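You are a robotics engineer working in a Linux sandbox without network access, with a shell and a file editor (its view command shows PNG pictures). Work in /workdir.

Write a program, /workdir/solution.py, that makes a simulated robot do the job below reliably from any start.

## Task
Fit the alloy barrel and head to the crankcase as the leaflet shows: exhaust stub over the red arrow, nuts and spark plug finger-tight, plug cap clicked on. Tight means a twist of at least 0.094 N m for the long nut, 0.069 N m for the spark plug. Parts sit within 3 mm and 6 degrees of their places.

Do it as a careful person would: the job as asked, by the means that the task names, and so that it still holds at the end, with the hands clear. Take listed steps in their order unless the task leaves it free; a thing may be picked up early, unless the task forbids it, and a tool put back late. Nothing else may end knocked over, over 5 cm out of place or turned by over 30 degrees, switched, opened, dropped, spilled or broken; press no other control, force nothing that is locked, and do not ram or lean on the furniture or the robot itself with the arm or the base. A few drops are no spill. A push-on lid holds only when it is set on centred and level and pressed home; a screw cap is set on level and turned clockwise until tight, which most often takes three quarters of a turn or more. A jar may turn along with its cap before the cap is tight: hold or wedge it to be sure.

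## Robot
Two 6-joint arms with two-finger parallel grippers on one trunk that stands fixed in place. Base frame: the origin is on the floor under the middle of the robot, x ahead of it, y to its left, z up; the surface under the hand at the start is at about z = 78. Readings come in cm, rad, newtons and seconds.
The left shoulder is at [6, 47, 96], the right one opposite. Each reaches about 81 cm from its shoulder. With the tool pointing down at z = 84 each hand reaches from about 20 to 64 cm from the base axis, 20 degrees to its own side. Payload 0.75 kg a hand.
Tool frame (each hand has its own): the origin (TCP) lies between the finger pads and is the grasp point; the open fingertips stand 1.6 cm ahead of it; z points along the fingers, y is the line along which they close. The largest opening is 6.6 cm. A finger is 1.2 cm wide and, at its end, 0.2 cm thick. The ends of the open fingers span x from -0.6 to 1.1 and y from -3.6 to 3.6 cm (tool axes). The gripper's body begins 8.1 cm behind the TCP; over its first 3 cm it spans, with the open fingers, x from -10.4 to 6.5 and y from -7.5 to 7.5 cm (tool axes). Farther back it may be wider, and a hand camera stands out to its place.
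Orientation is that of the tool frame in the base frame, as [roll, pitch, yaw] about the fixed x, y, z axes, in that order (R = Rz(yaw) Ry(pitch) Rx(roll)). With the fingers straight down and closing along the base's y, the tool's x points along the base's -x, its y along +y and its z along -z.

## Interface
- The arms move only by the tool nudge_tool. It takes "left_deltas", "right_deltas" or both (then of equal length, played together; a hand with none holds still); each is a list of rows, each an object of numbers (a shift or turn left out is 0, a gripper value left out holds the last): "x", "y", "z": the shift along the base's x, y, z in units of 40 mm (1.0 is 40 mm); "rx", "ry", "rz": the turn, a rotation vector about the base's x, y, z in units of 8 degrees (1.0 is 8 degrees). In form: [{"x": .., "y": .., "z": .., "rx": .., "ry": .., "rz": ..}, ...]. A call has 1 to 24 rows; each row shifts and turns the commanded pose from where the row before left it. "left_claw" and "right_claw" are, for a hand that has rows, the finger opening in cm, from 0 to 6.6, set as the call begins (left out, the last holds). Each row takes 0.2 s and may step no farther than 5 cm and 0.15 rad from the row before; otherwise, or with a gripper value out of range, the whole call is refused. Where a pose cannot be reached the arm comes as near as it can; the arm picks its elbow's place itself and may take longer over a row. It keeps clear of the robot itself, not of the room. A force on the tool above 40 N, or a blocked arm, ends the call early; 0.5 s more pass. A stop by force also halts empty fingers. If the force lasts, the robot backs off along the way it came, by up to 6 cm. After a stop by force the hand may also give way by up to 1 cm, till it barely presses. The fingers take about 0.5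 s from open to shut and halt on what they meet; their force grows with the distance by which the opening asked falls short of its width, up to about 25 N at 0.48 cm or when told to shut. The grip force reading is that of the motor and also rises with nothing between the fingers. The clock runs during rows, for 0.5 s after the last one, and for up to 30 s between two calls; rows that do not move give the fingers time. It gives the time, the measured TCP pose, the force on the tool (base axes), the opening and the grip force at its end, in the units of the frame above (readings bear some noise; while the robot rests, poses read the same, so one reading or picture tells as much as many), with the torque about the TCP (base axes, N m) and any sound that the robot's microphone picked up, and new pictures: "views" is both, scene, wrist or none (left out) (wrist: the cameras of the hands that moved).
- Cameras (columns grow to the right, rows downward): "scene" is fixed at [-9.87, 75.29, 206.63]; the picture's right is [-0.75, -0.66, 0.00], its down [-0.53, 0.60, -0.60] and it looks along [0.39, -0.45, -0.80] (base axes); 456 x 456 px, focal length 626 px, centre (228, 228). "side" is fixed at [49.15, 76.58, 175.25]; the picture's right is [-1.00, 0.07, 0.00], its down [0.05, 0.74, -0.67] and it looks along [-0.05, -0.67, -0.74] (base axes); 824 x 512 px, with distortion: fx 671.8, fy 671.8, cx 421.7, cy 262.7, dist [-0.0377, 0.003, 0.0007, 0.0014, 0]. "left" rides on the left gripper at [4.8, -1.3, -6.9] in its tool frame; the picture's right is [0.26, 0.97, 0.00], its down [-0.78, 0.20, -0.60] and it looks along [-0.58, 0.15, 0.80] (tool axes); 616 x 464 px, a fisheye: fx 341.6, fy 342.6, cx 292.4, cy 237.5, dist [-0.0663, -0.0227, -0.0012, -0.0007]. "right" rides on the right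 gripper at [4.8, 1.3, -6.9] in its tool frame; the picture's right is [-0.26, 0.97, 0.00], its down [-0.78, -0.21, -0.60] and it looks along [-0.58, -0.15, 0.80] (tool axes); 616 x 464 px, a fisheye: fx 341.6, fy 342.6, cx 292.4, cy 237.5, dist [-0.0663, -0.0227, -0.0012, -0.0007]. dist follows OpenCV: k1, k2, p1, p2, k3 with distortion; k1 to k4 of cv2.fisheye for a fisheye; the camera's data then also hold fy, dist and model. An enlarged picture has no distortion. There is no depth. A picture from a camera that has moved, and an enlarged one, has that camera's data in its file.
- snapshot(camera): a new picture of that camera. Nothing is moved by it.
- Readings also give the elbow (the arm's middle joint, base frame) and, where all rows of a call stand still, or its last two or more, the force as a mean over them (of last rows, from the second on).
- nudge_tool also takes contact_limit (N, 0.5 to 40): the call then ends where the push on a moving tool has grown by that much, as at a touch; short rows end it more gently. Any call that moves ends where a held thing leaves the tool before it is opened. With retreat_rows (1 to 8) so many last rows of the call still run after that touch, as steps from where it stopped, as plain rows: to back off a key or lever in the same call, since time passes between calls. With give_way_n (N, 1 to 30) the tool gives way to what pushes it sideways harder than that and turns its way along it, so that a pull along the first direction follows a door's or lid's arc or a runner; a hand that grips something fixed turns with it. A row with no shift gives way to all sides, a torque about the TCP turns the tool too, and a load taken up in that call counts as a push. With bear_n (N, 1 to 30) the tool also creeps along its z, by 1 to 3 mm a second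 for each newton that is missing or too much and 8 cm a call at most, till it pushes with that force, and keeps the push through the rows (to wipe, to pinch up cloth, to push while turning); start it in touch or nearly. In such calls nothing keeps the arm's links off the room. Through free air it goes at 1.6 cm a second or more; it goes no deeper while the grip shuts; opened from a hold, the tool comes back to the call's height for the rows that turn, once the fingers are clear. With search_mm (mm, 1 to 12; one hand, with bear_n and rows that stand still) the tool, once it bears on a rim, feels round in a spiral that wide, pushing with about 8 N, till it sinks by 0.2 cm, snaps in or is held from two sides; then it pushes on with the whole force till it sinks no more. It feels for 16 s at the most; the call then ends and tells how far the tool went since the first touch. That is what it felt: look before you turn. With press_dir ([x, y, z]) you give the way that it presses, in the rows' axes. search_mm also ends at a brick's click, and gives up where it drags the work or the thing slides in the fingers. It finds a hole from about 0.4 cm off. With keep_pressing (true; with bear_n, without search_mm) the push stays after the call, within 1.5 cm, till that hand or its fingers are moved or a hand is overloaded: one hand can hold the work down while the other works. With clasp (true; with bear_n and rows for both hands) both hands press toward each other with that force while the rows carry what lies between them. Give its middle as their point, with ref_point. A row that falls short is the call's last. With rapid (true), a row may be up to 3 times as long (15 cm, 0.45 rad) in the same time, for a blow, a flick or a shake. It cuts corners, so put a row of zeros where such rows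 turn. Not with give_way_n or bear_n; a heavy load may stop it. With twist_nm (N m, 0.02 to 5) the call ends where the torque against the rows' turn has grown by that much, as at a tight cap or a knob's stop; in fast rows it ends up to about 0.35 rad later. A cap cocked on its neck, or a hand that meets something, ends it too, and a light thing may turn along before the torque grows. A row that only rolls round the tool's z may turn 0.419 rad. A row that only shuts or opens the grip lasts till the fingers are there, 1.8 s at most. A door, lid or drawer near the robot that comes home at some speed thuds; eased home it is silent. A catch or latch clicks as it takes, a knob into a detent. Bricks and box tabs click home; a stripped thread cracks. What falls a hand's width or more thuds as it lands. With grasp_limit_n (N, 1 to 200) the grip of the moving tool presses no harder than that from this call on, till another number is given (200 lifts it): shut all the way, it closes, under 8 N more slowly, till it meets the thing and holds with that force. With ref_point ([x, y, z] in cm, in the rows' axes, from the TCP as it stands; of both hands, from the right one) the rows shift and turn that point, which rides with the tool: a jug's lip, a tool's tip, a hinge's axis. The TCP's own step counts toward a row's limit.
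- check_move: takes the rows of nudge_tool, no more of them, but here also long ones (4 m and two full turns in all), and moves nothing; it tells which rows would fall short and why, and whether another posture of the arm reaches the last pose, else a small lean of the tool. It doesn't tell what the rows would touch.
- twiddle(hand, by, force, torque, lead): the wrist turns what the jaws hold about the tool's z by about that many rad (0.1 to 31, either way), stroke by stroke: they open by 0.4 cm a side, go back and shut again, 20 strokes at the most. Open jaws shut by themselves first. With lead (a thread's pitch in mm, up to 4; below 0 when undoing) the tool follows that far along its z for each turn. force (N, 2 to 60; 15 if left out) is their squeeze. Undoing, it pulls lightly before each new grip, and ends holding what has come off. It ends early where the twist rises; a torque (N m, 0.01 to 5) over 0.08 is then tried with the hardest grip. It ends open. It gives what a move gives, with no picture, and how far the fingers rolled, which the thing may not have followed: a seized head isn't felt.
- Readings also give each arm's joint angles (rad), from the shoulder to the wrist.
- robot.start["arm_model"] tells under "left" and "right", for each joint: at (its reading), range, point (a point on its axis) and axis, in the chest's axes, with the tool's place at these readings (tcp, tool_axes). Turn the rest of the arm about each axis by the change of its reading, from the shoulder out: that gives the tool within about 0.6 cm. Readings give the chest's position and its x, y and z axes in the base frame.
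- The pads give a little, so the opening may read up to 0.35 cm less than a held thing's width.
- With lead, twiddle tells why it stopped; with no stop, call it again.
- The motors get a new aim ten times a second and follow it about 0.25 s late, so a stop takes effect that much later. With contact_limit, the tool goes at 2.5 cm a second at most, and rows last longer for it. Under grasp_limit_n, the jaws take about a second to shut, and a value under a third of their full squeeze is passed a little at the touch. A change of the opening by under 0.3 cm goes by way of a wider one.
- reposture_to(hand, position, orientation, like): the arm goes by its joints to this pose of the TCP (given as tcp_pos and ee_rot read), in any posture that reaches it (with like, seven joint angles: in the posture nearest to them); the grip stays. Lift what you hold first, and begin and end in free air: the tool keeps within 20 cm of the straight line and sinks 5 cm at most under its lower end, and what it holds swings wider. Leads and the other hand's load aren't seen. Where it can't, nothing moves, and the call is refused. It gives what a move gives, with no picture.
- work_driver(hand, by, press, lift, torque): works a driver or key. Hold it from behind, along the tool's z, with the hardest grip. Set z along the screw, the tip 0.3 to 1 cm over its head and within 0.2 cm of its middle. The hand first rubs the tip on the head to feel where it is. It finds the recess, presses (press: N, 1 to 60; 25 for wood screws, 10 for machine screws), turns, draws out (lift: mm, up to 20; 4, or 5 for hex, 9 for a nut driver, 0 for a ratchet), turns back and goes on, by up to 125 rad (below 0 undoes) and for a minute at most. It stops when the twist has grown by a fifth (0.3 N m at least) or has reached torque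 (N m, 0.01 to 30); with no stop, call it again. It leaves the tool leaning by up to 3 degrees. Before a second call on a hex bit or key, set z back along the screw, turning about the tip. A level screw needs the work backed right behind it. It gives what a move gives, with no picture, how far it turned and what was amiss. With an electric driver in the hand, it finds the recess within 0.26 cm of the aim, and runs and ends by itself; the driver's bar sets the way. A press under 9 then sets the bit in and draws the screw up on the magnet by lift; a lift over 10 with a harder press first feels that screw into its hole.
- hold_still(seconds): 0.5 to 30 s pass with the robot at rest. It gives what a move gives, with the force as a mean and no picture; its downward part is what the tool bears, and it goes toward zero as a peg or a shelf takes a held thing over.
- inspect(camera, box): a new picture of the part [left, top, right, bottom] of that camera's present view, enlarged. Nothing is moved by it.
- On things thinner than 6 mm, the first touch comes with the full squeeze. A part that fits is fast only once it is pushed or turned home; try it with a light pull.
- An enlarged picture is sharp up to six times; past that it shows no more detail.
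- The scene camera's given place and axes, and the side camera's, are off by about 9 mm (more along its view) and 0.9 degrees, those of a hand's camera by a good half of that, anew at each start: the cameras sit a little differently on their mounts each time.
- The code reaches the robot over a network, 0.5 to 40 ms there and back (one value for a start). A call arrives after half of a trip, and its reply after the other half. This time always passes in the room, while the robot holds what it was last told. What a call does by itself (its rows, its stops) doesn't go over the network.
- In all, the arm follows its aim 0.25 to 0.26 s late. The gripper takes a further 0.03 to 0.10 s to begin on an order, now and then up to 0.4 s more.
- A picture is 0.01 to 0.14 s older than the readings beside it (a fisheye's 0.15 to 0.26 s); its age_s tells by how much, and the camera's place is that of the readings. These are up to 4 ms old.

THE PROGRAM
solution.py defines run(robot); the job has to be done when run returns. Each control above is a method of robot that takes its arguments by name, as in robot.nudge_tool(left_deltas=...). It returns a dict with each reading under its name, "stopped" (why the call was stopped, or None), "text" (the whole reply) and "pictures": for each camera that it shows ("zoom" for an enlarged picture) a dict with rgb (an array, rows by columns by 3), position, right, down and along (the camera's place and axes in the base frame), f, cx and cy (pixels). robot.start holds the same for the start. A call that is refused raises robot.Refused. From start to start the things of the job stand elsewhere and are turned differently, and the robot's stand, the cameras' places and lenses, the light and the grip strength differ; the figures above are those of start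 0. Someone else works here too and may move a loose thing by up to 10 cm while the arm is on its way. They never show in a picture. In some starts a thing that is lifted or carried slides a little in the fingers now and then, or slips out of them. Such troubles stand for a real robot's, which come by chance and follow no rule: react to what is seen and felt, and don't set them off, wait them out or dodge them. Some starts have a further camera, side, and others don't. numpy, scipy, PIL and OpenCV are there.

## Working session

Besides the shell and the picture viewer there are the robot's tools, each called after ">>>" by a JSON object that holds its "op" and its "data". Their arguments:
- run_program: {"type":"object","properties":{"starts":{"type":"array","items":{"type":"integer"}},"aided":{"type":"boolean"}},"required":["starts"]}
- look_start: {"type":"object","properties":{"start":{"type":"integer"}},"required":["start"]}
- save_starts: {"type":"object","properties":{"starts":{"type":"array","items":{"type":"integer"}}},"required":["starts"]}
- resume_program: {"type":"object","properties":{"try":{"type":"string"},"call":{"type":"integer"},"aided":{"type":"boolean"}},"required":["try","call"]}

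Start 0 reads:
t: 0.0
left_tcp_pos: [37.55, 64.8, 103.91]
left_ee_rot: [-3.128, -0.024, -3.138]
left_wrist_force: [0.6, -0.3, 1.1]
left_wrist_torque: [0.01, -0.02, -0.02]
left_gripper_width: 6.61
left_grip_force: 0.1
left_joint angles: [-0.513, 0.031, 0.0, 1.604, -0.002, 1.536, -0.511]
left_elbow: [12.11, 50.41, 126.03]
right_tcp_pos: [35.73, -21.59, 105.08]
right_ee_rot: [-3.133, -0.011, -3.138]
right_wrist_force: [0.0, -0.1, 0.0]
right_wrist_torque: [-0.02, -0.03, 0.0]
right_gripper_width: 6.62
right_grip_force: 0.1
right_joint angles: [0.707, 0.117, 0.0, 1.457, 0.002, 1.583, 0.703]
right_elbow: [12.89, -40.82, 125.05]
chest position: [-0.0, -0.0, 95.99]
chest axes: [[1.0, 0.0, 0.0], [0.0, 1.0, 0.0], [0.0, 0.0, 1.0]]
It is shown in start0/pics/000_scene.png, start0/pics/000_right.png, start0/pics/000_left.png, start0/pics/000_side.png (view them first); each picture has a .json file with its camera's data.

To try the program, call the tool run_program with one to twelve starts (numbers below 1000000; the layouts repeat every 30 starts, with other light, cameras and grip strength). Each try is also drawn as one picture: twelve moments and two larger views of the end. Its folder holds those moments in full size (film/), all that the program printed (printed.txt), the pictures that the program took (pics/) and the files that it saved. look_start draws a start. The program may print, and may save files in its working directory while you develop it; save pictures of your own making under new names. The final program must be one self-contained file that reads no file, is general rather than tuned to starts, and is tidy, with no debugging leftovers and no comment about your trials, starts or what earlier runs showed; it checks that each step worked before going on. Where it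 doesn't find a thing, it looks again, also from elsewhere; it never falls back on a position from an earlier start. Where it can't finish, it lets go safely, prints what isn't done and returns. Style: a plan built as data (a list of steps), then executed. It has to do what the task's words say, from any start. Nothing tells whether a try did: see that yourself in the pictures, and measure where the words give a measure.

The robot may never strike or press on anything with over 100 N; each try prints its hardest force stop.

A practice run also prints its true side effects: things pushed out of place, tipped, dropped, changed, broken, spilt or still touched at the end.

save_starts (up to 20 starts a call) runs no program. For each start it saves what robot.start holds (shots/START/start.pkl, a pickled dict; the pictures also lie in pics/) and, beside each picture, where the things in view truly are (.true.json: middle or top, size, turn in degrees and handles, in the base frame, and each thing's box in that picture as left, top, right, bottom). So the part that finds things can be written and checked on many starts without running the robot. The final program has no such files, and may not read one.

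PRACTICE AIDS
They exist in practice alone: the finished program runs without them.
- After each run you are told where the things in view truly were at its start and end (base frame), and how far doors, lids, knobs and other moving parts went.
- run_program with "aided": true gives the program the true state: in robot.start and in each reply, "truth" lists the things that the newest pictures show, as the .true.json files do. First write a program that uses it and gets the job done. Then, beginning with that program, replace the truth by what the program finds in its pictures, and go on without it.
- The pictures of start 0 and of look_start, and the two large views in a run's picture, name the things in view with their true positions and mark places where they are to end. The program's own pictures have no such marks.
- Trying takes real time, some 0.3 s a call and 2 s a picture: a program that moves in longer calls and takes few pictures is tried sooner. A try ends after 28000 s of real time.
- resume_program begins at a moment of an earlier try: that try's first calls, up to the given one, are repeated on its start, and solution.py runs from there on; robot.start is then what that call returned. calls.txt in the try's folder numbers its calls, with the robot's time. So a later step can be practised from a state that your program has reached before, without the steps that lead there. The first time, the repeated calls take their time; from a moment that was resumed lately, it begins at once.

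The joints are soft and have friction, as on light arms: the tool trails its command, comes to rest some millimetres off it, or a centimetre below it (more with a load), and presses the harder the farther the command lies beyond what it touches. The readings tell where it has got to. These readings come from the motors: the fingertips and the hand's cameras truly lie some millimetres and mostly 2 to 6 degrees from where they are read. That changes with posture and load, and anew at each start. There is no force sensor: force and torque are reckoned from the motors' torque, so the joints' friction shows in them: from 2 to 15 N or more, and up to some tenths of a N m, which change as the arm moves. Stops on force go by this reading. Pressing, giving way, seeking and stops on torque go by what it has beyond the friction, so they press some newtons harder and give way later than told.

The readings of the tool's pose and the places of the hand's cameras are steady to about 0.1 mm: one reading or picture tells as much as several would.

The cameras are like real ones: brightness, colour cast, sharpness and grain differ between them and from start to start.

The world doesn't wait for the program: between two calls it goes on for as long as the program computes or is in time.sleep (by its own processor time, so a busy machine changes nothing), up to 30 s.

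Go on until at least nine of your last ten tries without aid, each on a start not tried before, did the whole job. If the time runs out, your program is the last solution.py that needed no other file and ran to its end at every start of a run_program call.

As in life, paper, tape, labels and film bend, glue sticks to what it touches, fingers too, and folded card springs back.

```bash
cd /workdir; ls -laR . | head -50; for f in start0/pics/*.json; do echo $f; cat $f; echo; done; nproc; free -g; python3 -V
```

```text
.:
total 16
drwxr-xr-x  4 agent agent 4096 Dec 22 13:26 .
drwxr-xr-x 22 root  root  4096 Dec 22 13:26 ..
drwxr-xr-x  2 agent agent 4096 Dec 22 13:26 pics
drwxr-xr-x  3 agent agent 4096 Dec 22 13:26 start0

./pics:
total 8
drwxr-xr-x 2 agent agent 4096 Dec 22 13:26 .
drwxr-xr-x 4 agent agent 4096 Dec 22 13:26 ..

./start0:
total 12
drwxr-xr-x 3 agent agent 4096 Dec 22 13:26 .
drwxr-xr-x 4 agent agent 4096 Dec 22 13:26 ..
drwxr-xr-x 2 agent agent 4096 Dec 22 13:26 pics

./start0/pics:
total 1548
drwxr-xr-x 2 agent agent   4096 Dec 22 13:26 .
drwxr-xr-x 3 agent agent   4096 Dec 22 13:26 ..
-rw-r--r-- 1 agent agent    276 Jan  1  1970 000_left.json
-rw-r--r-- 1 agent agent 331265 Jan  1  1970 000_left.png
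-rw-r--r-- 1 agent agent    276 Jan  1  1970 000_right.json
-rw-r--r-- 1 agent agent 344182 Jan  1  1970 000_right.png
-rw-r--r-- 1 agent agent    196 Jan  1  1970 000_scene.json
-rw-r--r-- 1 agent agent 330554 Jan  1  1970 000_scene.png
-rw-r--r-- 1 agent agent    273 Jan  1  1970 000_side.json
-rw-r--r-- 1 agent agent 545834 Jan  1  1970 000_side.png
start0/pics/000_left.json
{"position": [32.94, 63.57, 110.96], "right": [-0.2594, 0.9658, -0.0075], "down": [0.7894, 0.2165, 0.5744], "along": [0.5564, 0.1431, -0.8185], "f": 341.6, "cx": 292.4, "cy": 237.5, "fy": 342.6, "dist": [-0.0663, -0.0227, -0.0012, -0.0007], "model": "fisheye", "age_s": 0.211}
start0/pics/000_right.json
{"position": [31.01, -20.37, 112.06], "right": [0.2528, 0.9674, -0.0123], "down": [0.783, -0.197, 0.5901], "along": [0.5684, -0.1588, -0.8072], "f": 341.6, "cx": 292.4, "cy": 237.5, "fy": 342.6, "dist": [-0.0663, -0.0227, -0.0012, -0.0007], "model": "fisheye", "age_s": 0.178}
start0/pics/000_scene.json
{"position": [-9.87, 75.29, 206.63], "right": [-0.7501, -0.6613, 0.0], "down": [-0.531, 0.6022, -0.5962], "along": [0.3943, -0.4472, -0.8029], "f": 626.4, "cx": 228.0, "cy": 228.0, "age_s": 0.075}
start0/pics/000_side.json
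{"position": [49.15, 76.58, 175.25], "right": [-0.9977, 0.0684, 0.0], "down": [0.0507, 0.7389, -0.6719], "along": [-0.0459, -0.6703, -0.7407], "f": 671.8, "cx": 421.7, "cy": 262.7, "fy": 671.8, "dist": [-0.0377, 0.003, 0.0007, 0.0014, 0], "model": "radial", "age_s": 0.065}
2
               total        used        free      shared  buff/cache   available
Mem:               3           0           3           0           0           3
Swap:              0           0           0
Python 3.13.15
```

View /workdir/start0/pics/000_scene.png

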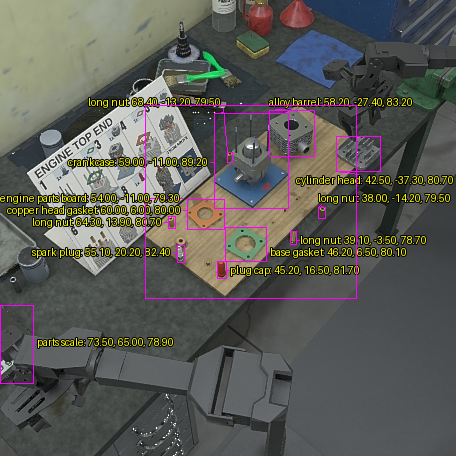

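View /workdir/start0/pics/000_right.png

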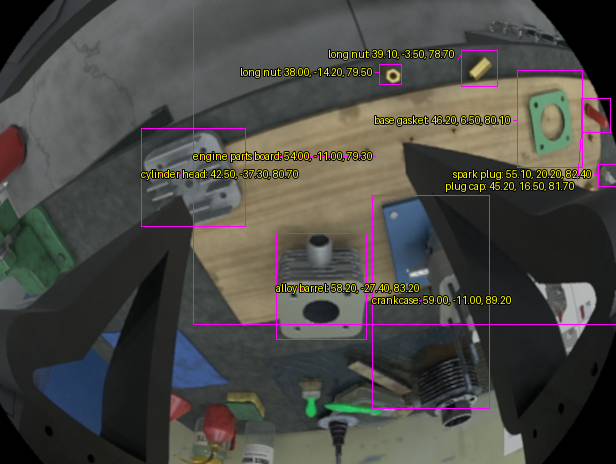

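View /workdir/start0/pics/000_left.png

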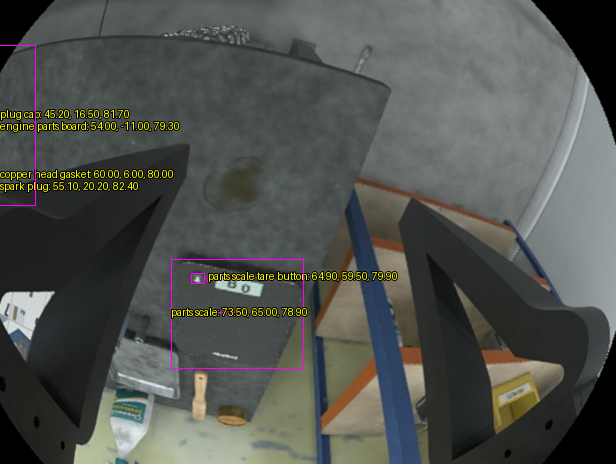

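View /workdir/start0/pics/000_side.png

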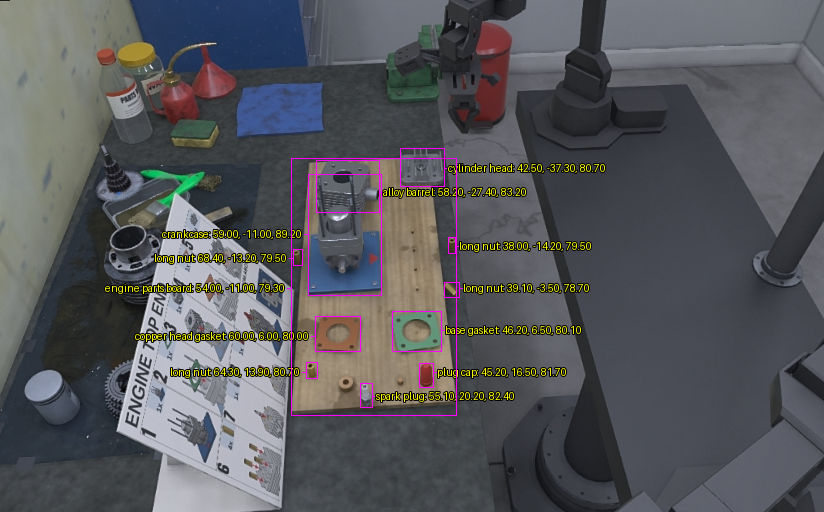

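>>> {"op": "save_starts", "data": {"starts": [0,1,2,3,4,5,6,7,8,9,10,11,12,13,14,15,16,17,18,19]}}

```text
shots/0: start.pkl, pics/000_scene.true.json, pics/000_right.true.json, pics/000_left.true.json, pics/000_side.true.json
shots/1: start.pkl, pics/000_scene.true.json, pics/000_right.true.json, pics/000_left.true.json, pics/000_side.true.json
shots/2: start.pkl, pics/000_scene.true.json, pics/000_right.true.json, pics/000_left.true.json, pics/000_side.true.json
shots/3: start.pkl, pics/000_scene.true.json, pics/000_right.true.json, pics/000_left.true.json, pics/000_side.true.json
shots/4: start.pkl, pics/000_scene.true.json, pics/000_right.true.json, pics/000_left.true.json, pics/000_side.true.json
shots/5: start.pkl, pics/000_scene.true.json, pics/000_right.true.json, pics/000_left.true.json, pics/000_side.true.json
shots/6: start.pkl, pics/000_scene.true.json, pics/000_right.true.json, pics/000_left.true.json, pics/000_side.true.json
shots/7: start.pkl, pics/000_scene.true.json, pics/000_right.true.json, pics/000_left.true.json, pics/000_side.true.json
shots/8: start.pkl, pics/000_scene.true.json, pics/000_right.true.json, pics/000_left.true.json, pics/000_side.true.json
shots/9: start.pkl, pics/000_scene.true.json, pics/000_right.true.json, pics/000_left.true.json, pics/000_side.true.json
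shots/10: start.pkl, pics/000_scene.true.json, pics/000_right.true.json, pics/000_left.true.json, pics/000_side.true.json
shots/11: start.pkl, pics/000_scene.true.json, pics/000_right.true.json, pics/000_left.true.json, pics/000_side.true.json
shots/12: start.pkl, pics/000_scene.true.json, pics/000_right.true.json, pics/000_left.true.json, pics/000_side.true.json
shots/13: start.pkl, pics/000_scene.true.json, pics/000_right.true.json, pics/000_left.true.json, pics/000_side.true.json
shots/14: start.pkl, pics/000_scene.true.json, pics/000_right.true.json, pics/000_left.true.json, pics/000_side.true.json
shots/15: start.pkl, pics/000_scene.true.json, pics/000_right.true.json, pics/000_left.true.json, pics/000_side.true.json
shots/16: start.pkl, pics/000_scene.true.json, pics/000_right.true.json, pics/000_left.true.json, pics/000_side.true.json
shots/17: start.pkl, pics/000_scene.true.json, pics/000_right.true.json, pics/000_left.true.json, pics/000_side.true.json
shots/18: start.pkl, pics/000_scene.true.json, pics/000_right.true.json, pics/000_left.true.json, pics/000_side.true.json
shots/19: start.pkl, pics/000_scene.true.json, pics/000_right.true.json, pics/000_left.true.json, pics/000_side.true.json
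```

>>> {"op": "save_starts", "data": {"starts": [20,21,22,23,24,25,26,27,28,29,30,31,60,61]}}

```text
shots/20: start.pkl, pics/000_scene.true.json, pics/000_right.true.json, pics/000_left.true.json, pics/000_side.true.json
shots/21: start.pkl, pics/000_scene.true.json, pics/000_right.true.json, pics/000_left.true.json, pics/000_side.true.json
shots/22: start.pkl, pics/000_scene.true.json, pics/000_right.true.json, pics/000_left.true.json, pics/000_side.true.json
shots/23: start.pkl, pics/000_scene.true.json, pics/000_right.true.json, pics/000_left.true.json, pics/000_side.true.json
shots/24: start.pkl, pics/000_scene.true.json, pics/000_right.true.json, pics/000_left.true.json, pics/000_side.true.json
shots/25: start.pkl, pics/000_scene.true.json, pics/000_right.true.json, pics/000_left.true.json, pics/000_side.true.json
shots/26: start.pkl, pics/000_scene.true.json, pics/000_right.true.json, pics/000_left.true.json, pics/000_side.true.json
shots/27: start.pkl, pics/000_scene.true.json, pics/000_right.true.json, pics/000_left.true.json, pics/000_side.true.json
shots/28: start.pkl, pics/000_scene.true.json, pics/000_right.true.json, pics/000_left.true.json, pics/000_side.true.json
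shots/29: start.pkl, pics/000_scene.true.json, pics/000_right.true.json, pics/000_left.true.json, pics/000_side.true.json
shots/30: start.pkl, pics/000_scene.true.json, pics/000_right.true.json, pics/000_left.true.json, pics/000_side.true.json
shots/31: start.pkl, pics/000_scene.true.json, pics/000_right.true.json, pics/000_left.true.json, pics/000_side.true.json
shots/60: start.pkl, pics/000_scene.true.json, pics/000_right.true.json, pics/000_left.true.json, pics/000_side.true.json
shots/61: start.pkl, pics/000_scene.true.json, pics/000_right.true.json, pics/000_left.true.json, pics/000_side.true.json
```

```bash
cd /workdir; ls shots/0 shots/0/pics; cat shots/0/pics/000_scene.true.json; echo; python3 -c "
import pickle
s=pickle.load(open('shots/0/start.pkl','rb'))
for k,v in s.items():
    if k=='pictures':
        for c,p in v.items(): print(c,{a:(b.shape if a=='rgb' else b) for a,b in p.items()})
    else: print(k,repr(v))
"; pip list 2>/dev/null; which gcc g++ cc
```

```text
shots/0:
pics
start.pkl

shots/0/pics:
000_left.json
000_left.png
000_left.true.json
000_right.json
000_right.png
000_right.true.json
000_scene.json
000_scene.png
000_scene.true.json
000_side.json
000_side.png
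000_side.true.json
{"time_s": 0.0, "things": [{"name": "crankcase", "centre": [59.0, -11.0, 89.2], "size": [15.0, 13.6, 20.1], "yaw": -90.0, "tilt": 0, "foot_top_z": [79.2, 99.3], "box": [214, 113, 288, 208]}, {"name": "base gasket", "centre": [46.2, 6.5, 80.1], "size": [9.7, 9.7, 0.1], "yaw": -84.0, "tilt": 0, "foot_top_z": [80.0, 80.1], "box": [225, 227, 266, 261]}, {"name": "alloy barrel", "centre": [58.2, -27.4, 83.2], "size": [11.3, 12.6, 8.0], "yaw": -105.0, "tilt": 0, "foot_top_z": [79.2, 87.2], "box": [269, 110, 314, 156]}, {"name": "copper head gasket", "centre": [60.0, 6.0, 80.0], "size": [9.1, 9.1, 0.1], "yaw": -98.0, "tilt": 0, "foot_top_z": [80.0, 80.1], "box": [187, 199, 224, 229]}, {"name": "cylinder head", "centre": [42.5, -37.3, 80.7], "size": [11.3, 11.3, 3.0], "yaw": -2.0, "tilt": 0, "foot_top_z": [79.2, 82.2], "box": [336, 136, 380, 171]}, {"name": "long nut", "centre": [38.0, -14.2, 79.5], "size": [1.3, 1.5, 3.0], "yaw": 158.0, "tilt": 0, "foot_top_z": [78.0, 81.0], "box": [318, 207, 325, 218]}, {"name": "long nut", "centre": [39.1, -3.5, 78.7], "size": [1.3, 1.5, 3.0], "yaw": 32.0, "tilt": 90, "foot_top_z": [77.7, 79.6], "box": [290, 231, 296, 244]}, {"name": "long nut", "centre": [64.3, 13.9, 80.7], "size": [1.3, 1.5, 3.0], "yaw": 166.0, "tilt": 0, "foot_top_z": [79.2, 82.2], "box": [168, 216, 175, 228]}, {"name": "long nut", "centre": [68.4, -13.2, 79.5], "size": [1.3, 1.5, 3.0], "yaw": 88.0, "tilt": 0, "foot_top_z": [78.0, 81.0], "box": [227, 152, 232, 162]}, {"name": "spark plug", "centre": [55.1, 20.2, 82.4], "size": [1.8, 1.6, 6.4], "yaw": 76.0, "tilt": 0, "foot_top_z": [79.2, 85.6], "box": [177, 245, 184, 262]}, {"name": "plug cap", "centre": [45.2, 16.5, 81.7], "size": [2.1, 2.0, 5.0], "yaw": -70.0, "tilt": 0, "foot_top_z": [79.2, 84.2], "box":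 [217, 261, 226, 278]}, {"name": "engine parts board", "centre": [54.0, -11.0, 79.3], "size": [63.0, 27.0, 2.6], "yaw": -90.0, "tilt": 0, "foot_top_z": [78.0, 80.6], "box": [145, 105, 356, 298]}, {"name": "parts scale tare button", "centre": [64.9, 59.5, 79.9], "handles": [[64.9, 59.5, 80.1]], "moves": "slides", "axis": [0.0, 0.0, -1.0], "now": -0.0, "shut_open": [0.0, 0.2]}, {"name": "parts scale", "centre": [73.5, 65.0, 78.9], "size": [17.0, 22.0, 1.8], "yaw": -90.0, "tilt": 0, "foot_top_z": [78.0, 79.8], "box": [0, 305, 33, 383]}]}
stopped None
text 't: 0.0\nleft_tcp_pos: [37.55, 64.8, 103.91]\nleft_ee_rot: [-3.128, -0.024, -3.138]\nleft_wrist_force: [0.6, -0.3, 1.1]\nleft_wrist_torque: [0.01, -0.02, -0.02]\nleft_gripper_width: 6.61\nleft_grip_force: 0.1\nleft_joint angles: [-0.513, 0.031, 0.0, 1.604, -0.002, 1.536, -0.511]\nleft_elbow: [12.11, 50.41, 126.03]\nright_tcp_pos: [35.73, -21.59, 105.08]\nright_ee_rot: [-3.133, -0.011, -3.138]\nright_wrist_force: [0.0, -0.1, 0.0]\nright_wrist_torque: [-0.02, -0.03, 0.0]\nright_gripper_width: 6.62\nright_grip_force: 0.1\nright_joint angles: [0.707, 0.117, 0.0, 1.457, 0.002, 1.583, 0.703]\nright_elbow: [12.89, -40.82, 125.05]\nchest position: [-0.0, -0.0, 95.99]\nchest axes: [[1.0, 0.0, 0.0], [0.0, 1.0, 0.0], [0.0, 0.0, 1.0]]'
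t 0.0
left_tcp_pos [37.55, 64.8, 103.91]
left_ee_rot [-3.128, -0.024, -3.138]
left_wrist_force [0.6, -0.3, 1.1]
left_wrist_torque [0.01, -0.02, -0.02]
left_gripper_width 6.61
left_grip_force 0.1
left_joint angles [-0.513, 0.031, 0.0, 1.604, -0.002, 1.536, -0.511]
left_elbow [12.11, 50.41, 126.03]
right_tcp_pos [35.73, -21.59, 105.08]
right_ee_rot [-3.133, -0.011, -3.138]
right_wrist_force [0.0, -0.1, 0.0]
right_wrist_torque [-0.02, -0.03, 0.0]
right_gripper_width 6.62
right_grip_force 0.1
right_joint angles [0.707, 0.117, 0.0, 1.457, 0.002, 1.583, 0.703]
right_elbow [12.89, -40.82, 125.05]
chest position [-0.0, -0.0, 95.99]
chest axes [[1.0, 0.0, 0.0], [0.0, 1.0, 0.0], [0.0, 0.0, 1.0]]
scene {'position': array([ -9.87,  75.29, 206.63]), 'right': array([-0.7501, -0.6613,  0.    ]), 'down': array([-0.531 ,  0.6022, -0.5962]), 'along': array([ 0.3943, -0.4472, -0.8029]), 'f': 626.4, 'cx': 228.0, 'cy': 228.0, 'age_s': 0.075, 'rgb': (456, 456, 3)}
right {'position': array([ 31.01, -20.37, 112.06]), 'right': array([ 0.2528,  0.9674, -0.0123]), 'down': array([ 0.783 , -0.197 ,  0.5901]), 'along': array([ 0.5684, -0.1588, -0.8072]), 'f': 341.6, 'cx': 292.4, 'cy': 237.5, 'fy': 342.6, 'dist': array([-0.0663, -0.0227, -0.0012, -0.0007]), 'model': 'fisheye', 'age_s': 0.178, 'rgb': (464, 616, 3)}
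left {'position': array([ 32.94,  63.57, 110.96]), 'right': array([-0.2594,  0.9658, -0.0075]), 'down': array([0.7894, 0.2165, 0.5744]), 'along': array([ 0.5564,  0.1431, -0.8185]), 'f': 341.6, 'cx': 292.4, 'cy': 237.5, 'fy': 342.6, 'dist': array([-0.0663, -0.0227, -0.0012, -0.0007]), 'model': 'fisheye', 'age_s': 0.211, 'rgb': (464, 616, 3)}
side {'position': array([ 49.15,  76.58, 175.25]), 'right': array([-0.9977,  0.0684,  0.    ]), 'down': array([ 0.0507,  0.7389, -0.6719]), 'along': array([-0.0459, -0.6703, -0.7407]), 'f': 671.8, 'cx': 421.7, 'cy': 262.7, 'fy': 671.8, 'dist': array([-0.0377,  0.003 ,  0.0007,  0.0014,  0.    ]), 'model': 'radial', 'age_s': 0.065, 'rgb': (512, 824, 3)}
arm_model {'left': {'at': [-0.51382, 0.03089, 0.0, 1.60396, -0.00087, 1.53554, -0.51156], 'range': [[-3.05433, 3.05433], [-1.81514, 1.22173], [0.0, 0.0], [0.03491, 3.10669], [-3.05433, 3.05433], [-1.8326, 2.19911], [-3.05433, 3.05433]], 'point': [[6.0, 47.0, -4.8], [6.0, 47.0, 0.0], [6.0, 47.0, 0.0], [11.99, 50.38, 29.8], [29.37, 60.19, 28.52], [38.06, 65.1, 27.88], [37.79, 64.96, 17.41]], 'axis': [[0.0, 0.0, -1.0], [-0.4915, 0.8708, 0.0], [0.0, 0.0, 0.0], [-0.4915, 0.8708, 0.0], [-0.8691, -0.4905, 0.064], [-0.4915, 0.8709, 0.0009], [0.0254, 0.0133, 0.9996]], 'slides': [False, False, False, False, False, False, False], 'tcp': [37.56, 64.83, 7.92], 'tool_axes': [[-0.9997, -0.0028, 0.0247], [-0.0032, 0.9999, -0.0132], [-0.0246, -0.0133, -0.9996]]}, 'right': {'at': [0.70703, 0.11624, 0.0, 1.45648, 0.0014, 1.58336, 0.70354], 'range': [[-3.05433, 3.05433], [-1.81514, 1.22173], [0.0, 0.0], [0.03491, 3.10669], [-3.05433, 3.05433], [-1.8326, 2.19911], [-3.05433, 3.05433]], 'point': [[6.0, -47.0, -4.81], [6.0, -47.0, 0.0], [6.0, -47.0, 0.0], [13.14, -40.9, 29.11], [28.35, -27.91, 29.07], [35.95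, -21.41, 29.05], [35.83, -21.5, 18.57]], 'axis': [[0.0, 0.0, 1.0], [-0.6496, 0.7603, 0.0], [0.0, 0.0, 0.0], [-0.6496, 0.7603, 0.0], [0.7603, 0.6496, -0.002], [-0.6496, 0.7603, 0.0015], [-0.012, -0.0084, -0.9999]], 'slides': [False, False, False, False, False, False, False], 'tcp': [35.72, -21.58, 9.08], 'tool_axes': [[-0.9999, -0.0027, 0.0113], [-0.0028, 1.0, -0.0083], [-0.0112, -0.0084, -0.9999]]}}which: no gcc in (/usr/local/sbin:/usr/local/bin:/usr/sbin:/usr/bin:/sbin:/bin)
which: no g++ in (/usr/local/sbin:/usr/local/bin:/usr/sbin:/usr/bin:/sbin:/bin)
which: no cc in (/usr/local/sbin:/usr/local/bin:/usr/sbin:/usr/bin:/sbin:/bin)
```

```bash
cd /workdir; python3 -c "
import numpy, scipy, cv2, PIL; print(numpy.__version__, scipy.__version__, cv2.__version__, PIL.__version__)
import pkgutil; print([m.name for m in pkgutil.iter_modules() if 'site-packages' in str(m.module_finder)])
"
mkdir -p tools; cat > tools/lay.py <<'E'
import json,pickle,glob
for s in list(range(30))+[30,31,60,61]:
    st=pickle.load(open(f'shots/{s}/start.pkl','rb'))
    th={}
    for f in glob.glob(f'shots/{s}/pics/*.true.json'):
        for t in json.load(open(f))['things']:
            th[(t['name'],tuple(t['centre']))]=t
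    print('==',s,st['left_tcp_pos'],st['right_tcp_pos'],st['scene']['position'],st['side']['position'] if 'side' in st else None, st['chest position'])
    for k in sorted(th):
        t=th[k]
        if 'scale' in k[0]: continue
        print('   ',t['name'],t['centre'],t.get('size'),t.get('yaw'),t.get('tilt'),t.get('foot_top_z'))
E
python3 tools/lay.py | head -120
```

```text
2.3.5 1.16.1 4.12.0 12.3.0
['OpenGL', 'PIL', 'absl', 'etils', 'fsspec', 'glfw', 'importlib_resources', 'mujoco', 'numpy', 'scipy', 'typing_extensions', 'zipp']Traceback (most recent call last):
  File "/workdir/tools/lay.py", line 8, in <module>
    print('==',s,st['left_tcp_pos'],st['right_tcp_pos'],st['scene']['position'],st['side']['position'] if 'side' in st else None, st['chest position'])
                                                        ~~^^^^^^^^^
KeyError: 'scene'
```

```bash
cd /workdir; python3 -c "
from PIL import Image
W=Image.new('RGB',(456*4,456*3))
for i in range(12):
    W.paste(Image.open(f'shots/{i}/pics/000_scene.png'),((i%4)*456,(i//4)*456))
W.save('pics/scenes0.png')
"
```

```text
(no output)
```

View /workdir/pics/scenes0.png

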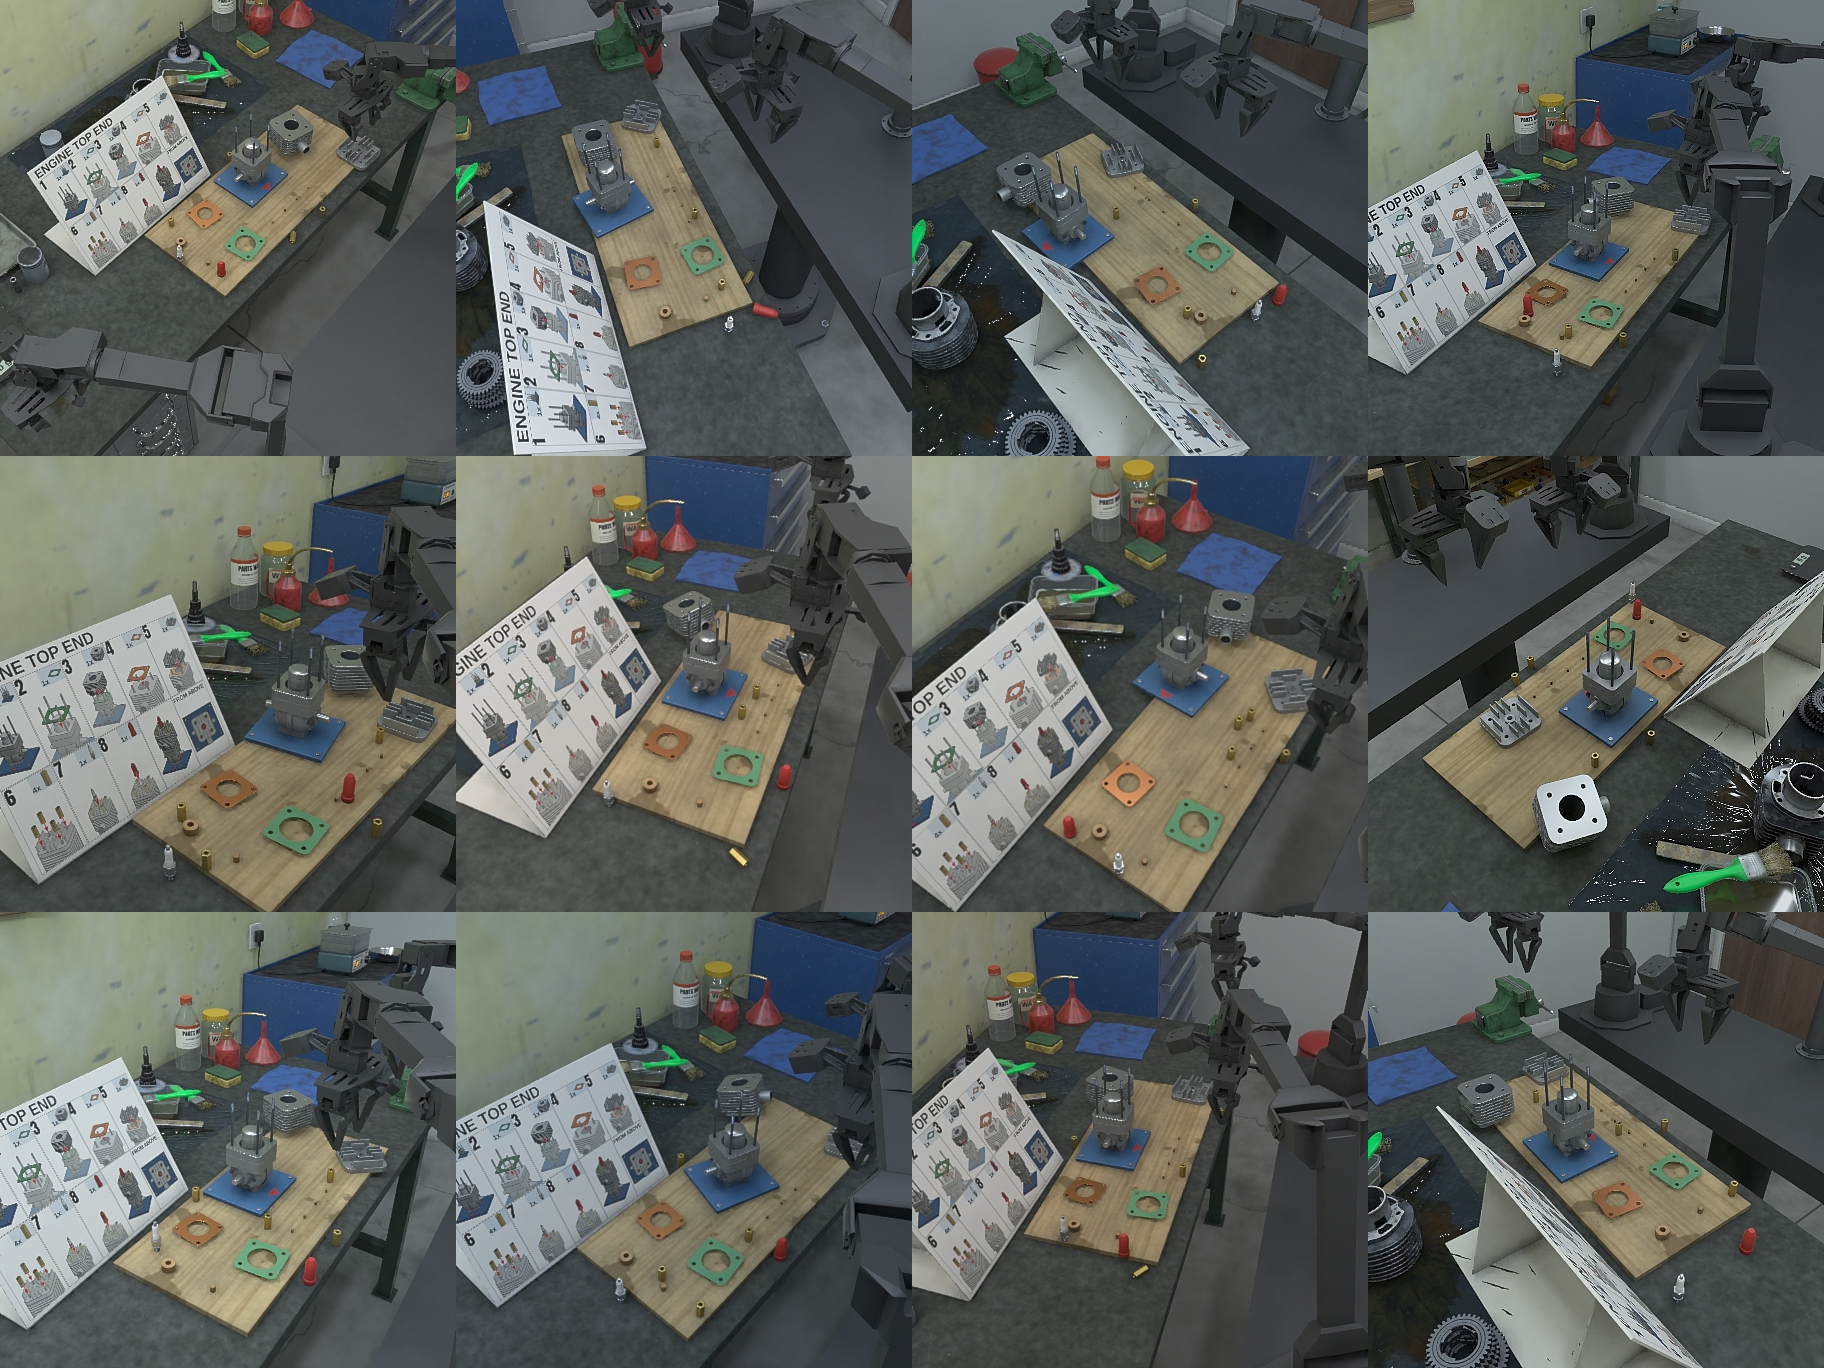

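```bash
cd /workdir; cat > tools/lay.py <<'E'
import json,pickle,glob
def things(s):
    th={}
    for f in glob.glob(f'/workdir/shots/{s}/pics/*.true.json'):
        for t in json.load(open(f))['things']:
            th[(t['name'],tuple(t['centre']))]=t
    return [th[k] for k in sorted(th)]
if __name__=='__main__':
  ab={'alloy barrel':'BAR','base gasket':'BG','copper head gasket':'CG','crankcase':'CC','cylinder head':'HD','engine parts board':'brd','long nut':'n','plug cap':'cap','spark plug':'sp'}
  for s in list(range(30))+[30,31,60,61]:
    st=pickle.load(open(f'shots/{s}/start.pkl','rb'))
    print('==',s,st['left_tcp_pos'],st['right_tcp_pos'],st['chest position'][2], 'side' in st['pictures'])
    print('  ',' | '.join(f"{ab.get(t['name'],t['name'])} {t['centre'][0]},{t['centre'][1]},{t['centre'][2]} y{t.get('yaw'):.0f}"+(f" T{t['tilt']}" if t['tilt'] else '') for t in things(s) if 'scale' not in t['name']))
E
python3 tools/lay.py
```

```text
== 0 [37.55, 64.8, 103.91] [35.73, -21.59, 105.08] 95.99 True
   BAR 58.2,-27.4,83.2 y-105 | BG 46.2,6.5,80.1 y-84 | CG 60.0,6.0,80.0 y-98 | CC 59.0,-11.0,89.2 y-90 | HD 42.5,-37.3,80.7 y-2 | brd 54.0,-11.0,79.3 y-90 | n 38.0,-14.2,79.5 y158 | n 39.1,-3.5,78.7 y32 T90 | n 64.3,13.9,80.7 y166 | n 68.4,-13.2,79.5 y88 | cap 45.2,16.5,81.7 y-70 | sp 55.1,20.2,82.4 y76
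== 1 [27.16, 10.04, 107.8] [38.56, -26.71, 105.13] 95.98 TrueTraceback (most recent call last):
  File "/workdir/tools/lay.py", line 13, in <module>
    print('  ',' | '.join(f"{ab.get(t['name'],t['name'])} {t['centre'][0]},{t['centre'][1]},{t['centre'][2]} y{t.get('yaw'):.0f}"+(f" T{t['tilt']}" if t['tilt'] else '') for t in things(s) if 'scale' not in t['name']))
               ~~~~~~~~~~^^^^^^^^^^^^^^^^^^^^^^^^^^^^^^^^^^^^^^^^^^^^^^^^^^^^^^^^^^^^^^^^^^^^^^^^^^^^^^^^^^^^^^^^^^^^^^^^^^^^^^^^^^^^^^^^^^^^^^^^^^^^^^^^^^^^^^^^^^^^^^^^^^^^^^^^^^^^^^^^^^^^^^^^^^^^^^^^^^^^^^^^^^^^^^^^
  File "/workdir/tools/lay.py", line 13, in <genexpr>
    print('  ',' | '.join(f"{ab.get(t['name'],t['name'])} {t['centre'][0]},{t['centre'][1]},{t['centre'][2]} y{t.get('yaw'):.0f}"+(f" T{t['tilt']}" if t['tilt'] else '') for t in things(s) if 'scale' not in t['name']))
                                                                                                              ^^^^^^^^^^^^^^^^^^
TypeError: unsupported format string passed to NoneType.__format__
```

```bash
cd /workdir; sed -i "s/y{t.get('yaw'):.0f}/y{t.get('yaw')}/; s/if t\['tilt'\] else/if t.get('tilt') else/" tools/lay.py; python3 tools/lay.py | sed 's/\.0 / /g' | cut -c1-420 | head -30; python3 - <<'E'
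import sys; sys.path.insert(0,'tools')
from lay import things
names={}
for s in range(30):
    for t in things(s): names.setdefault(t['name'],[]).append(t)
import numpy as np
for n,l in names.items():
    c=np.array([t['centre'] for t in l]); print(n,len(l),c.min(0),c.max(0),{str(t.get('size')) for t in l}, sum(1 for t in l if t.get('tilt')))
print([t for t in things(1) if t.get('yaw') is None])
E
```

```text
== 0 [37.55, 64.8, 103.91] [35.73, -21.59, 105.08] 95.99 True
   BAR 58.2,-27.4,83.2 y-105 | BG 46.2,6.5,80.1 y-84 | CG 60.0,6.0,80 y-98 | CC 59.0,-11.0,89.2 y-90 | HD 42.5,-37.3,80.7 y-2 | brd 54.0,-11.0,79.3 y-90 | n 38.0,-14.2,79.5 y158 | n 39.1,-3.5,78.7 y32 T90 | n 64.3,13.9,80.7 y166 | n 68.4,-13.2,79.5 y88 | cap 45.2,16.5,81.7 y-70 | sp 55.1,20.2,82.4 y76.0
== 1 [27.16, 10.04, 107.8] [38.56, -26.71, 105.13] 95.98 True
   BAR 55.2,-21.7,83.2 y0 | BG 41.2,16.5,80.1 y-84 | CG 55.0,16.0,80 y-98 | CC 55.9,-4.4,89.2 y12 | HD 40.3,-30.5,80.7 y53 | brd 49.0,-1.0,79.3 y-90 | n 33.7,24.7,78.6 y-127 T90 | n 38.8,5.7,80.7 y-169 | n 39.6,-19.5,80.7 y-128 | n 40.4,25.1,80.7 y-127 | cap 33.9,33.2,79 y50 T90 | sp 42.6,33.9,81.2 y73 | vice jaw 32.0,-64.0,85 yNone
== 2 [28.4, 5.09, 105.02] [34.51, -23.5, 105.19] 95.99 True
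   BAR 56.7,-27.3,83.2 y93 | BG 36.2,11.5,80.1 y-84 | CG 50.0,11.0,80 y-98 | CC 56.3,-11.2,89.1 y93 T2 | HD 32.3,-22.7,80.7 y158 | brd 44.0,-6.0,79.3 y-90 | n 28.7,-0.5,79.5 y78 | n 44.7,-8.9,80.7 y-1 | n 50.1,19.5,80.7 y16 | n 54.5,27.9,79.5 y27 | cap 33.5,27.8,80.5 y-50 | sp 40.2,27.6,81.2 y57.0
== 3 [26.42, 11.72, 108.05] [26.28, -11.98, 109.06] 95.99 True
   BAR 60.5,-18.3,83.2 y141 | BG 41.2,21.5,80.1 y-84 | CG 55.0,21.0,80 y-98 | CC 54.0,4.0,89.2 y-90 | HD 39.3,-23.5,80.7 y-78 | brd 49.0,4.0,79.3 y-90 | n 33.6,26.2,79.5 y46 | n 36.3,-5.9,80.7 y-154 | n 43.6,30.5,80.7 y32 | n 56.2,-6.5,80.7 y-78 | cap 54.5,28.7,81.7 y158 | sp 40.5,39.5,81.2 y37.0
== 4 [33.1, 12.18, 105.05] [32.35, -14.04, 105.09] 96 True
   BAR 58.2,-20.7,83.2 y44 | BG 41.2,21.5,80.1 y-84 | CG 55.0,21.0,80 y-98 | CC 56.3,0.3,89.2 y13 | HD 41.8,-16.0,80.7 y-85 | brd 49.0,4.0,79.3 y-90 | n 32.4,13.0,79.5 y7 | n 43.1,-7.4,80.7 y167 | n 46.8,35.2,80.7 y-37 | n 56.3,30.6,80.7 y87 | cap 39.3,9.9,81.7 y36 | sp 50.1,39.2,81.2 y6.0
== 5 [28.13, 6.58, 104.95] [32.82, -25.9, 110.67] 96 True
   BAR 60.3,-30.8,82.6 y-125 T15 | BG 36.2,6.5,80.1 y-84 | CG 50.0,6.0,80 y-98 | CC 49.0,-11.0,89.2 y-90 | HD 36.1,-28.9,80.7 y-108 | engine leaflet 69.0,10.0,91.3 y-90 | brd 44.0,-11.0,79.3 y-90 | n 30.7,22.6,78.6 y64 T90 | n 37.6,-40.3,80.7 y109 | n 38.8,-13.0,80.7 y-31 | n 39.6,-6.1,80.7 y-166 | cap 28.0,6.2,80.5 y-114 | sp 53.6,21.5,81.2 y66.0
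== 6 [26.99, 10.38, 109.71] [29.5, -19.52, 113.93] 96 True
   BAR 58.0,-25.2,83.2 y-159 | BG 39.7,20.2,80.1 y-84 | CG 53.5,19.7,80 y-98 | CC 59.1,-6.8,89.1 y176 T2 | HD 38.5,-16.6,80.7 y-49 | brd 47.6,2.7,79.3 y-90 | n 33.1,-1.6,79.5 y-101 | n 41.3,4.2,80.7 y-35 | n 42.6,-6.0,80.7 y47 | n 43.6,-2.8,80.7 y-168 | cap 56.2,32.9,81.7 y-62 | sp 45.5,33.8,82.4 y-44.0
== 7 [28.31, 5.58, 104.9] [29.38, -19.67, 110.32] 96 True
   BAR 60.4,-29.4,82.5 y150 T18 | BG 36.2,11.5,80.1 y-84 | CG 50.0,11.0,80 y-98 | CC 49.0,-6.0,89.2 y-90 | HD 37.0,-21.4,80.7 y-97 | brd 44.0,-6.0,79.3 y-90 | n 27.7,-6.9,79.5 y121 | n 29.0,-12.7,79.5 y-14 | n 55.7,-18.0,80.7 y171 | n 59.8,-6.7,79.5 y75 | cap 35.6,20.8,81.7 y38 | sp 31.1,24.6,82.4 y77.0
== 8 [31.71, 15.58, 104.98] [32.48, -13.84, 104.98] 95.99 True
   BAR 59.5,-23.4,83.2 y-22 | BG 41.2,21.5,80.1 y-84 | CG 55.0,21.0,80 y-98 | CC 54.0,4.0,89.2 y-90 | HD 39.0,-18.5,80.7 y-50 | brd 49.0,4.0,79.3 y-90 | n 32.9,8.9,79.5 y107 | n 41.4,-7.4,80.7 y-54 | n 44.9,13.0,80.7 y-178 | n 60.9,13.5,80.7 y-87 | cap 32.9,20.0,80.5 y-26 | sp 58.0,29.1,82.4 y115.0
== 9 [26.33, 11.97, 109.53] [33.27, -11.55, 105.03] 95.98 True
   BAR 64.6,-18.5,82.7 y-69 T17 | BG 41.2,21.5,80.1 y-84 | CG 55.0,21.0,80 y-98 | CC 52.0,3.1,89.2 y70 | HD 38.9,-22.9,80.7 y103 | brd 49.0,4.0,79.3 y-90 | n 36.8,31.0,80.7 y129 | n 40.1,13.3,80.7 y-90 | n 46.1,30.1,80.7 y121 | n 63.6,5.6,79.5 y-34 | cap 34.0,11.8,80.5 y119 | sp 48.8,37.3,81.2 y-117.0
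== 10 [28.23, 5.9, 104.92] [33.0, -25.73, 112.21] 96 True
   BAR 60.4,-29.1,83.2 y-17 | BG 41.2,6.5,80.1 y-84 | CG 55.0,6.0,80 y-98 | CC 54.0,-11.0,89.2 y-90 | HD 41.7,-39.4,80.7 y175 | brd 49.0,-11.0,79.3 y-90 | n 32.9,-31.4,79.5 y30 | n 36.7,-5.4,80.7 y108 | n 38.2,23.3,78.6 y-33 T90 | n 63.5,-10.1,79.5 y104 | cap 42.1,20.4,81.7 y-9 | sp 54.1,20.0,82.4 y2.0
== 11 [28.72, 2.48, 104.87] [41.7, -36.39, 108.8] 95.99 True
   BAR 56.7,-28.6,83.2 y0 | BG 35.9,9.5,80.1 y-85 | CG 49.7,8.9,80 y-99 | CC 48.6,-8.1,89.2 y-91 | HD 36.3,-37.3,80.7 y92 | brd 43.6,-8.1,79.3 y-91 | n 27.4,-2.8,79.5 y180 | n 31.5,19.8,80.7 y-100 | n 37.1,-6.6,80.7 y-60 | n 44.9,-27.6,80.7 y-177 | cap 38.5,29.3,80.5 y-178 | sp 54.3,29.5,81.2 y165 | vice jaw 26.9,-69.0,85 yNone
== 12 [28.47, 4.42, 104.87] [31.92, -26.95, 110.02] 96 True
   BAR 61.2,-33.7,83.2 y122 | BG 41.2,6.5,80.1 y-84 | CG 55.0,6.0,80 y-98 | CC 54.0,-11.0,89.2 y-90 | HD 44.3,-37.0,80.7 y4 | brd 49.0,-11.0,79.3 y-90 | n 32.5,-5.0,79.5 y-179 | n 34.4,-13.3,79.5 y93 | n 37.5,-7.1,80.7 y36 | n 45.0,-17.0,80.7 y-4 | cap 39.5,17.1,81.7 y-82 | sp 48.9,23.1,81.2 y135.0
== 13 [33.35, 11.5, 104.97] [26.77, -10.85, 109.07] 96 True
   BAR 59.3,-15.8,83.2 y126 | BG 41.2,21.5,80.1 y-84 | CG 55.0,21.0,80 y-98 | CC 54.0,4.0,89.2 y-90 | HD 40.6,-25.4,80.7 y-15 | brd 49.0,4.0,79.3 y-90 | n 33.3,-11.9,79.5 y59 | n 36.7,-2.2,80.7 y21 | n 38.4,31.8,80.7 y-25 | n 50.3,29.7,80.7 y1 | cap 59.1,32.9,81.7 y144 | sp 59.6,29.0,82.4 y71.0
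== 14 [27.8, 7.88, 105.02] [35.44, -22.09, 105.13] 96.01 True
   BAR 62.7,-26.3,83.2 y144 | BG 41.2,16.5,80.1 y-84 | CG 55.0,16.0,80 y-98 | CC 61.8,-6.4,89.2 y-130 | HD 44.2,-27.7,80.7 y-103 | brd 49.0,-1.0,79.3 y-90 | n 32.7,-5.7,79.5 y-141 | n 33.4,17.6,79.5 y-30 | n 37.4,24.7,80.7 y147 | n 55.1,6.2,80.7 y-23 | cap 40.1,-0.5,81.7 y16 | sp 42.9,31.7,81.2 y84.0
alloy barrel 30 [ 52.1 -39.8  82.5] [ 65.1 -15.2  83.2] {'[11.3, 12.6, 8.0]'} 4
base gasket 30 [35.9  1.5 80.1] [46.2 21.5 80.1] {'[9.7, 9.7, 0.1]'} 0
copper head gasket 30 [49.7  1.  80. ] [60. 21. 80.] {'[9.1, 9.1, 0.1]'} 0
crankcase 30 [ 48.4 -21.2  88.9] [63.5  4.  89.2] {'[15.0, 13.6, 20.1]'} 4
cylinder head 30 [ 32.3 -43.3  80.7] [ 46.8 -16.   80.7] {'[11.3, 11.3, 3.0]'} 0
engine parts board 30 [ 43.6 -16.   79.3] [54.   4.  79.3] {'[63.0, 27.0, 2.6]'} 0
long nut 120 [ 27.4 -41.6  78.6] [68.4 35.2 80.7] {'[1.3, 1.5, 3.0]'} 8
parts scale 3 [73.5 65.  78.9] [73.5 65.  78.9] {'[17.0, 22.0, 1.8]'} 0
parts scale tare button 3 [64.9 59.5 79.9] [64.9 59.5 79.9] {'None'} 0
plug cap 30 [27.6 -4.9 79. ] [63.9 39.3 81.7] {'[2.1, 2.0, 5.0]'} 3
spark plug 30 [31.1  2.8 81.2] [59.6 39.5 82.4] {'[1.8, 1.6, 6.4]'} 0
vice jaw 2 [ 26.9 -69.   85. ] [ 32. -64.  85.] {'None'} 0
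engine leaflet 4 [68.6 10.  91.3] [69.  16.9 91.3] {'[42.0, 19.3, 26.5]'} 0
[{'name': 'vice jaw', 'centre': [32.0, -64.0, 85.0], 'moves': 'slides', 'axis': [-1.0, 0.0, 0.0], 'now': 0.0, 'shut_open': [0.0, 8.0]}]
```

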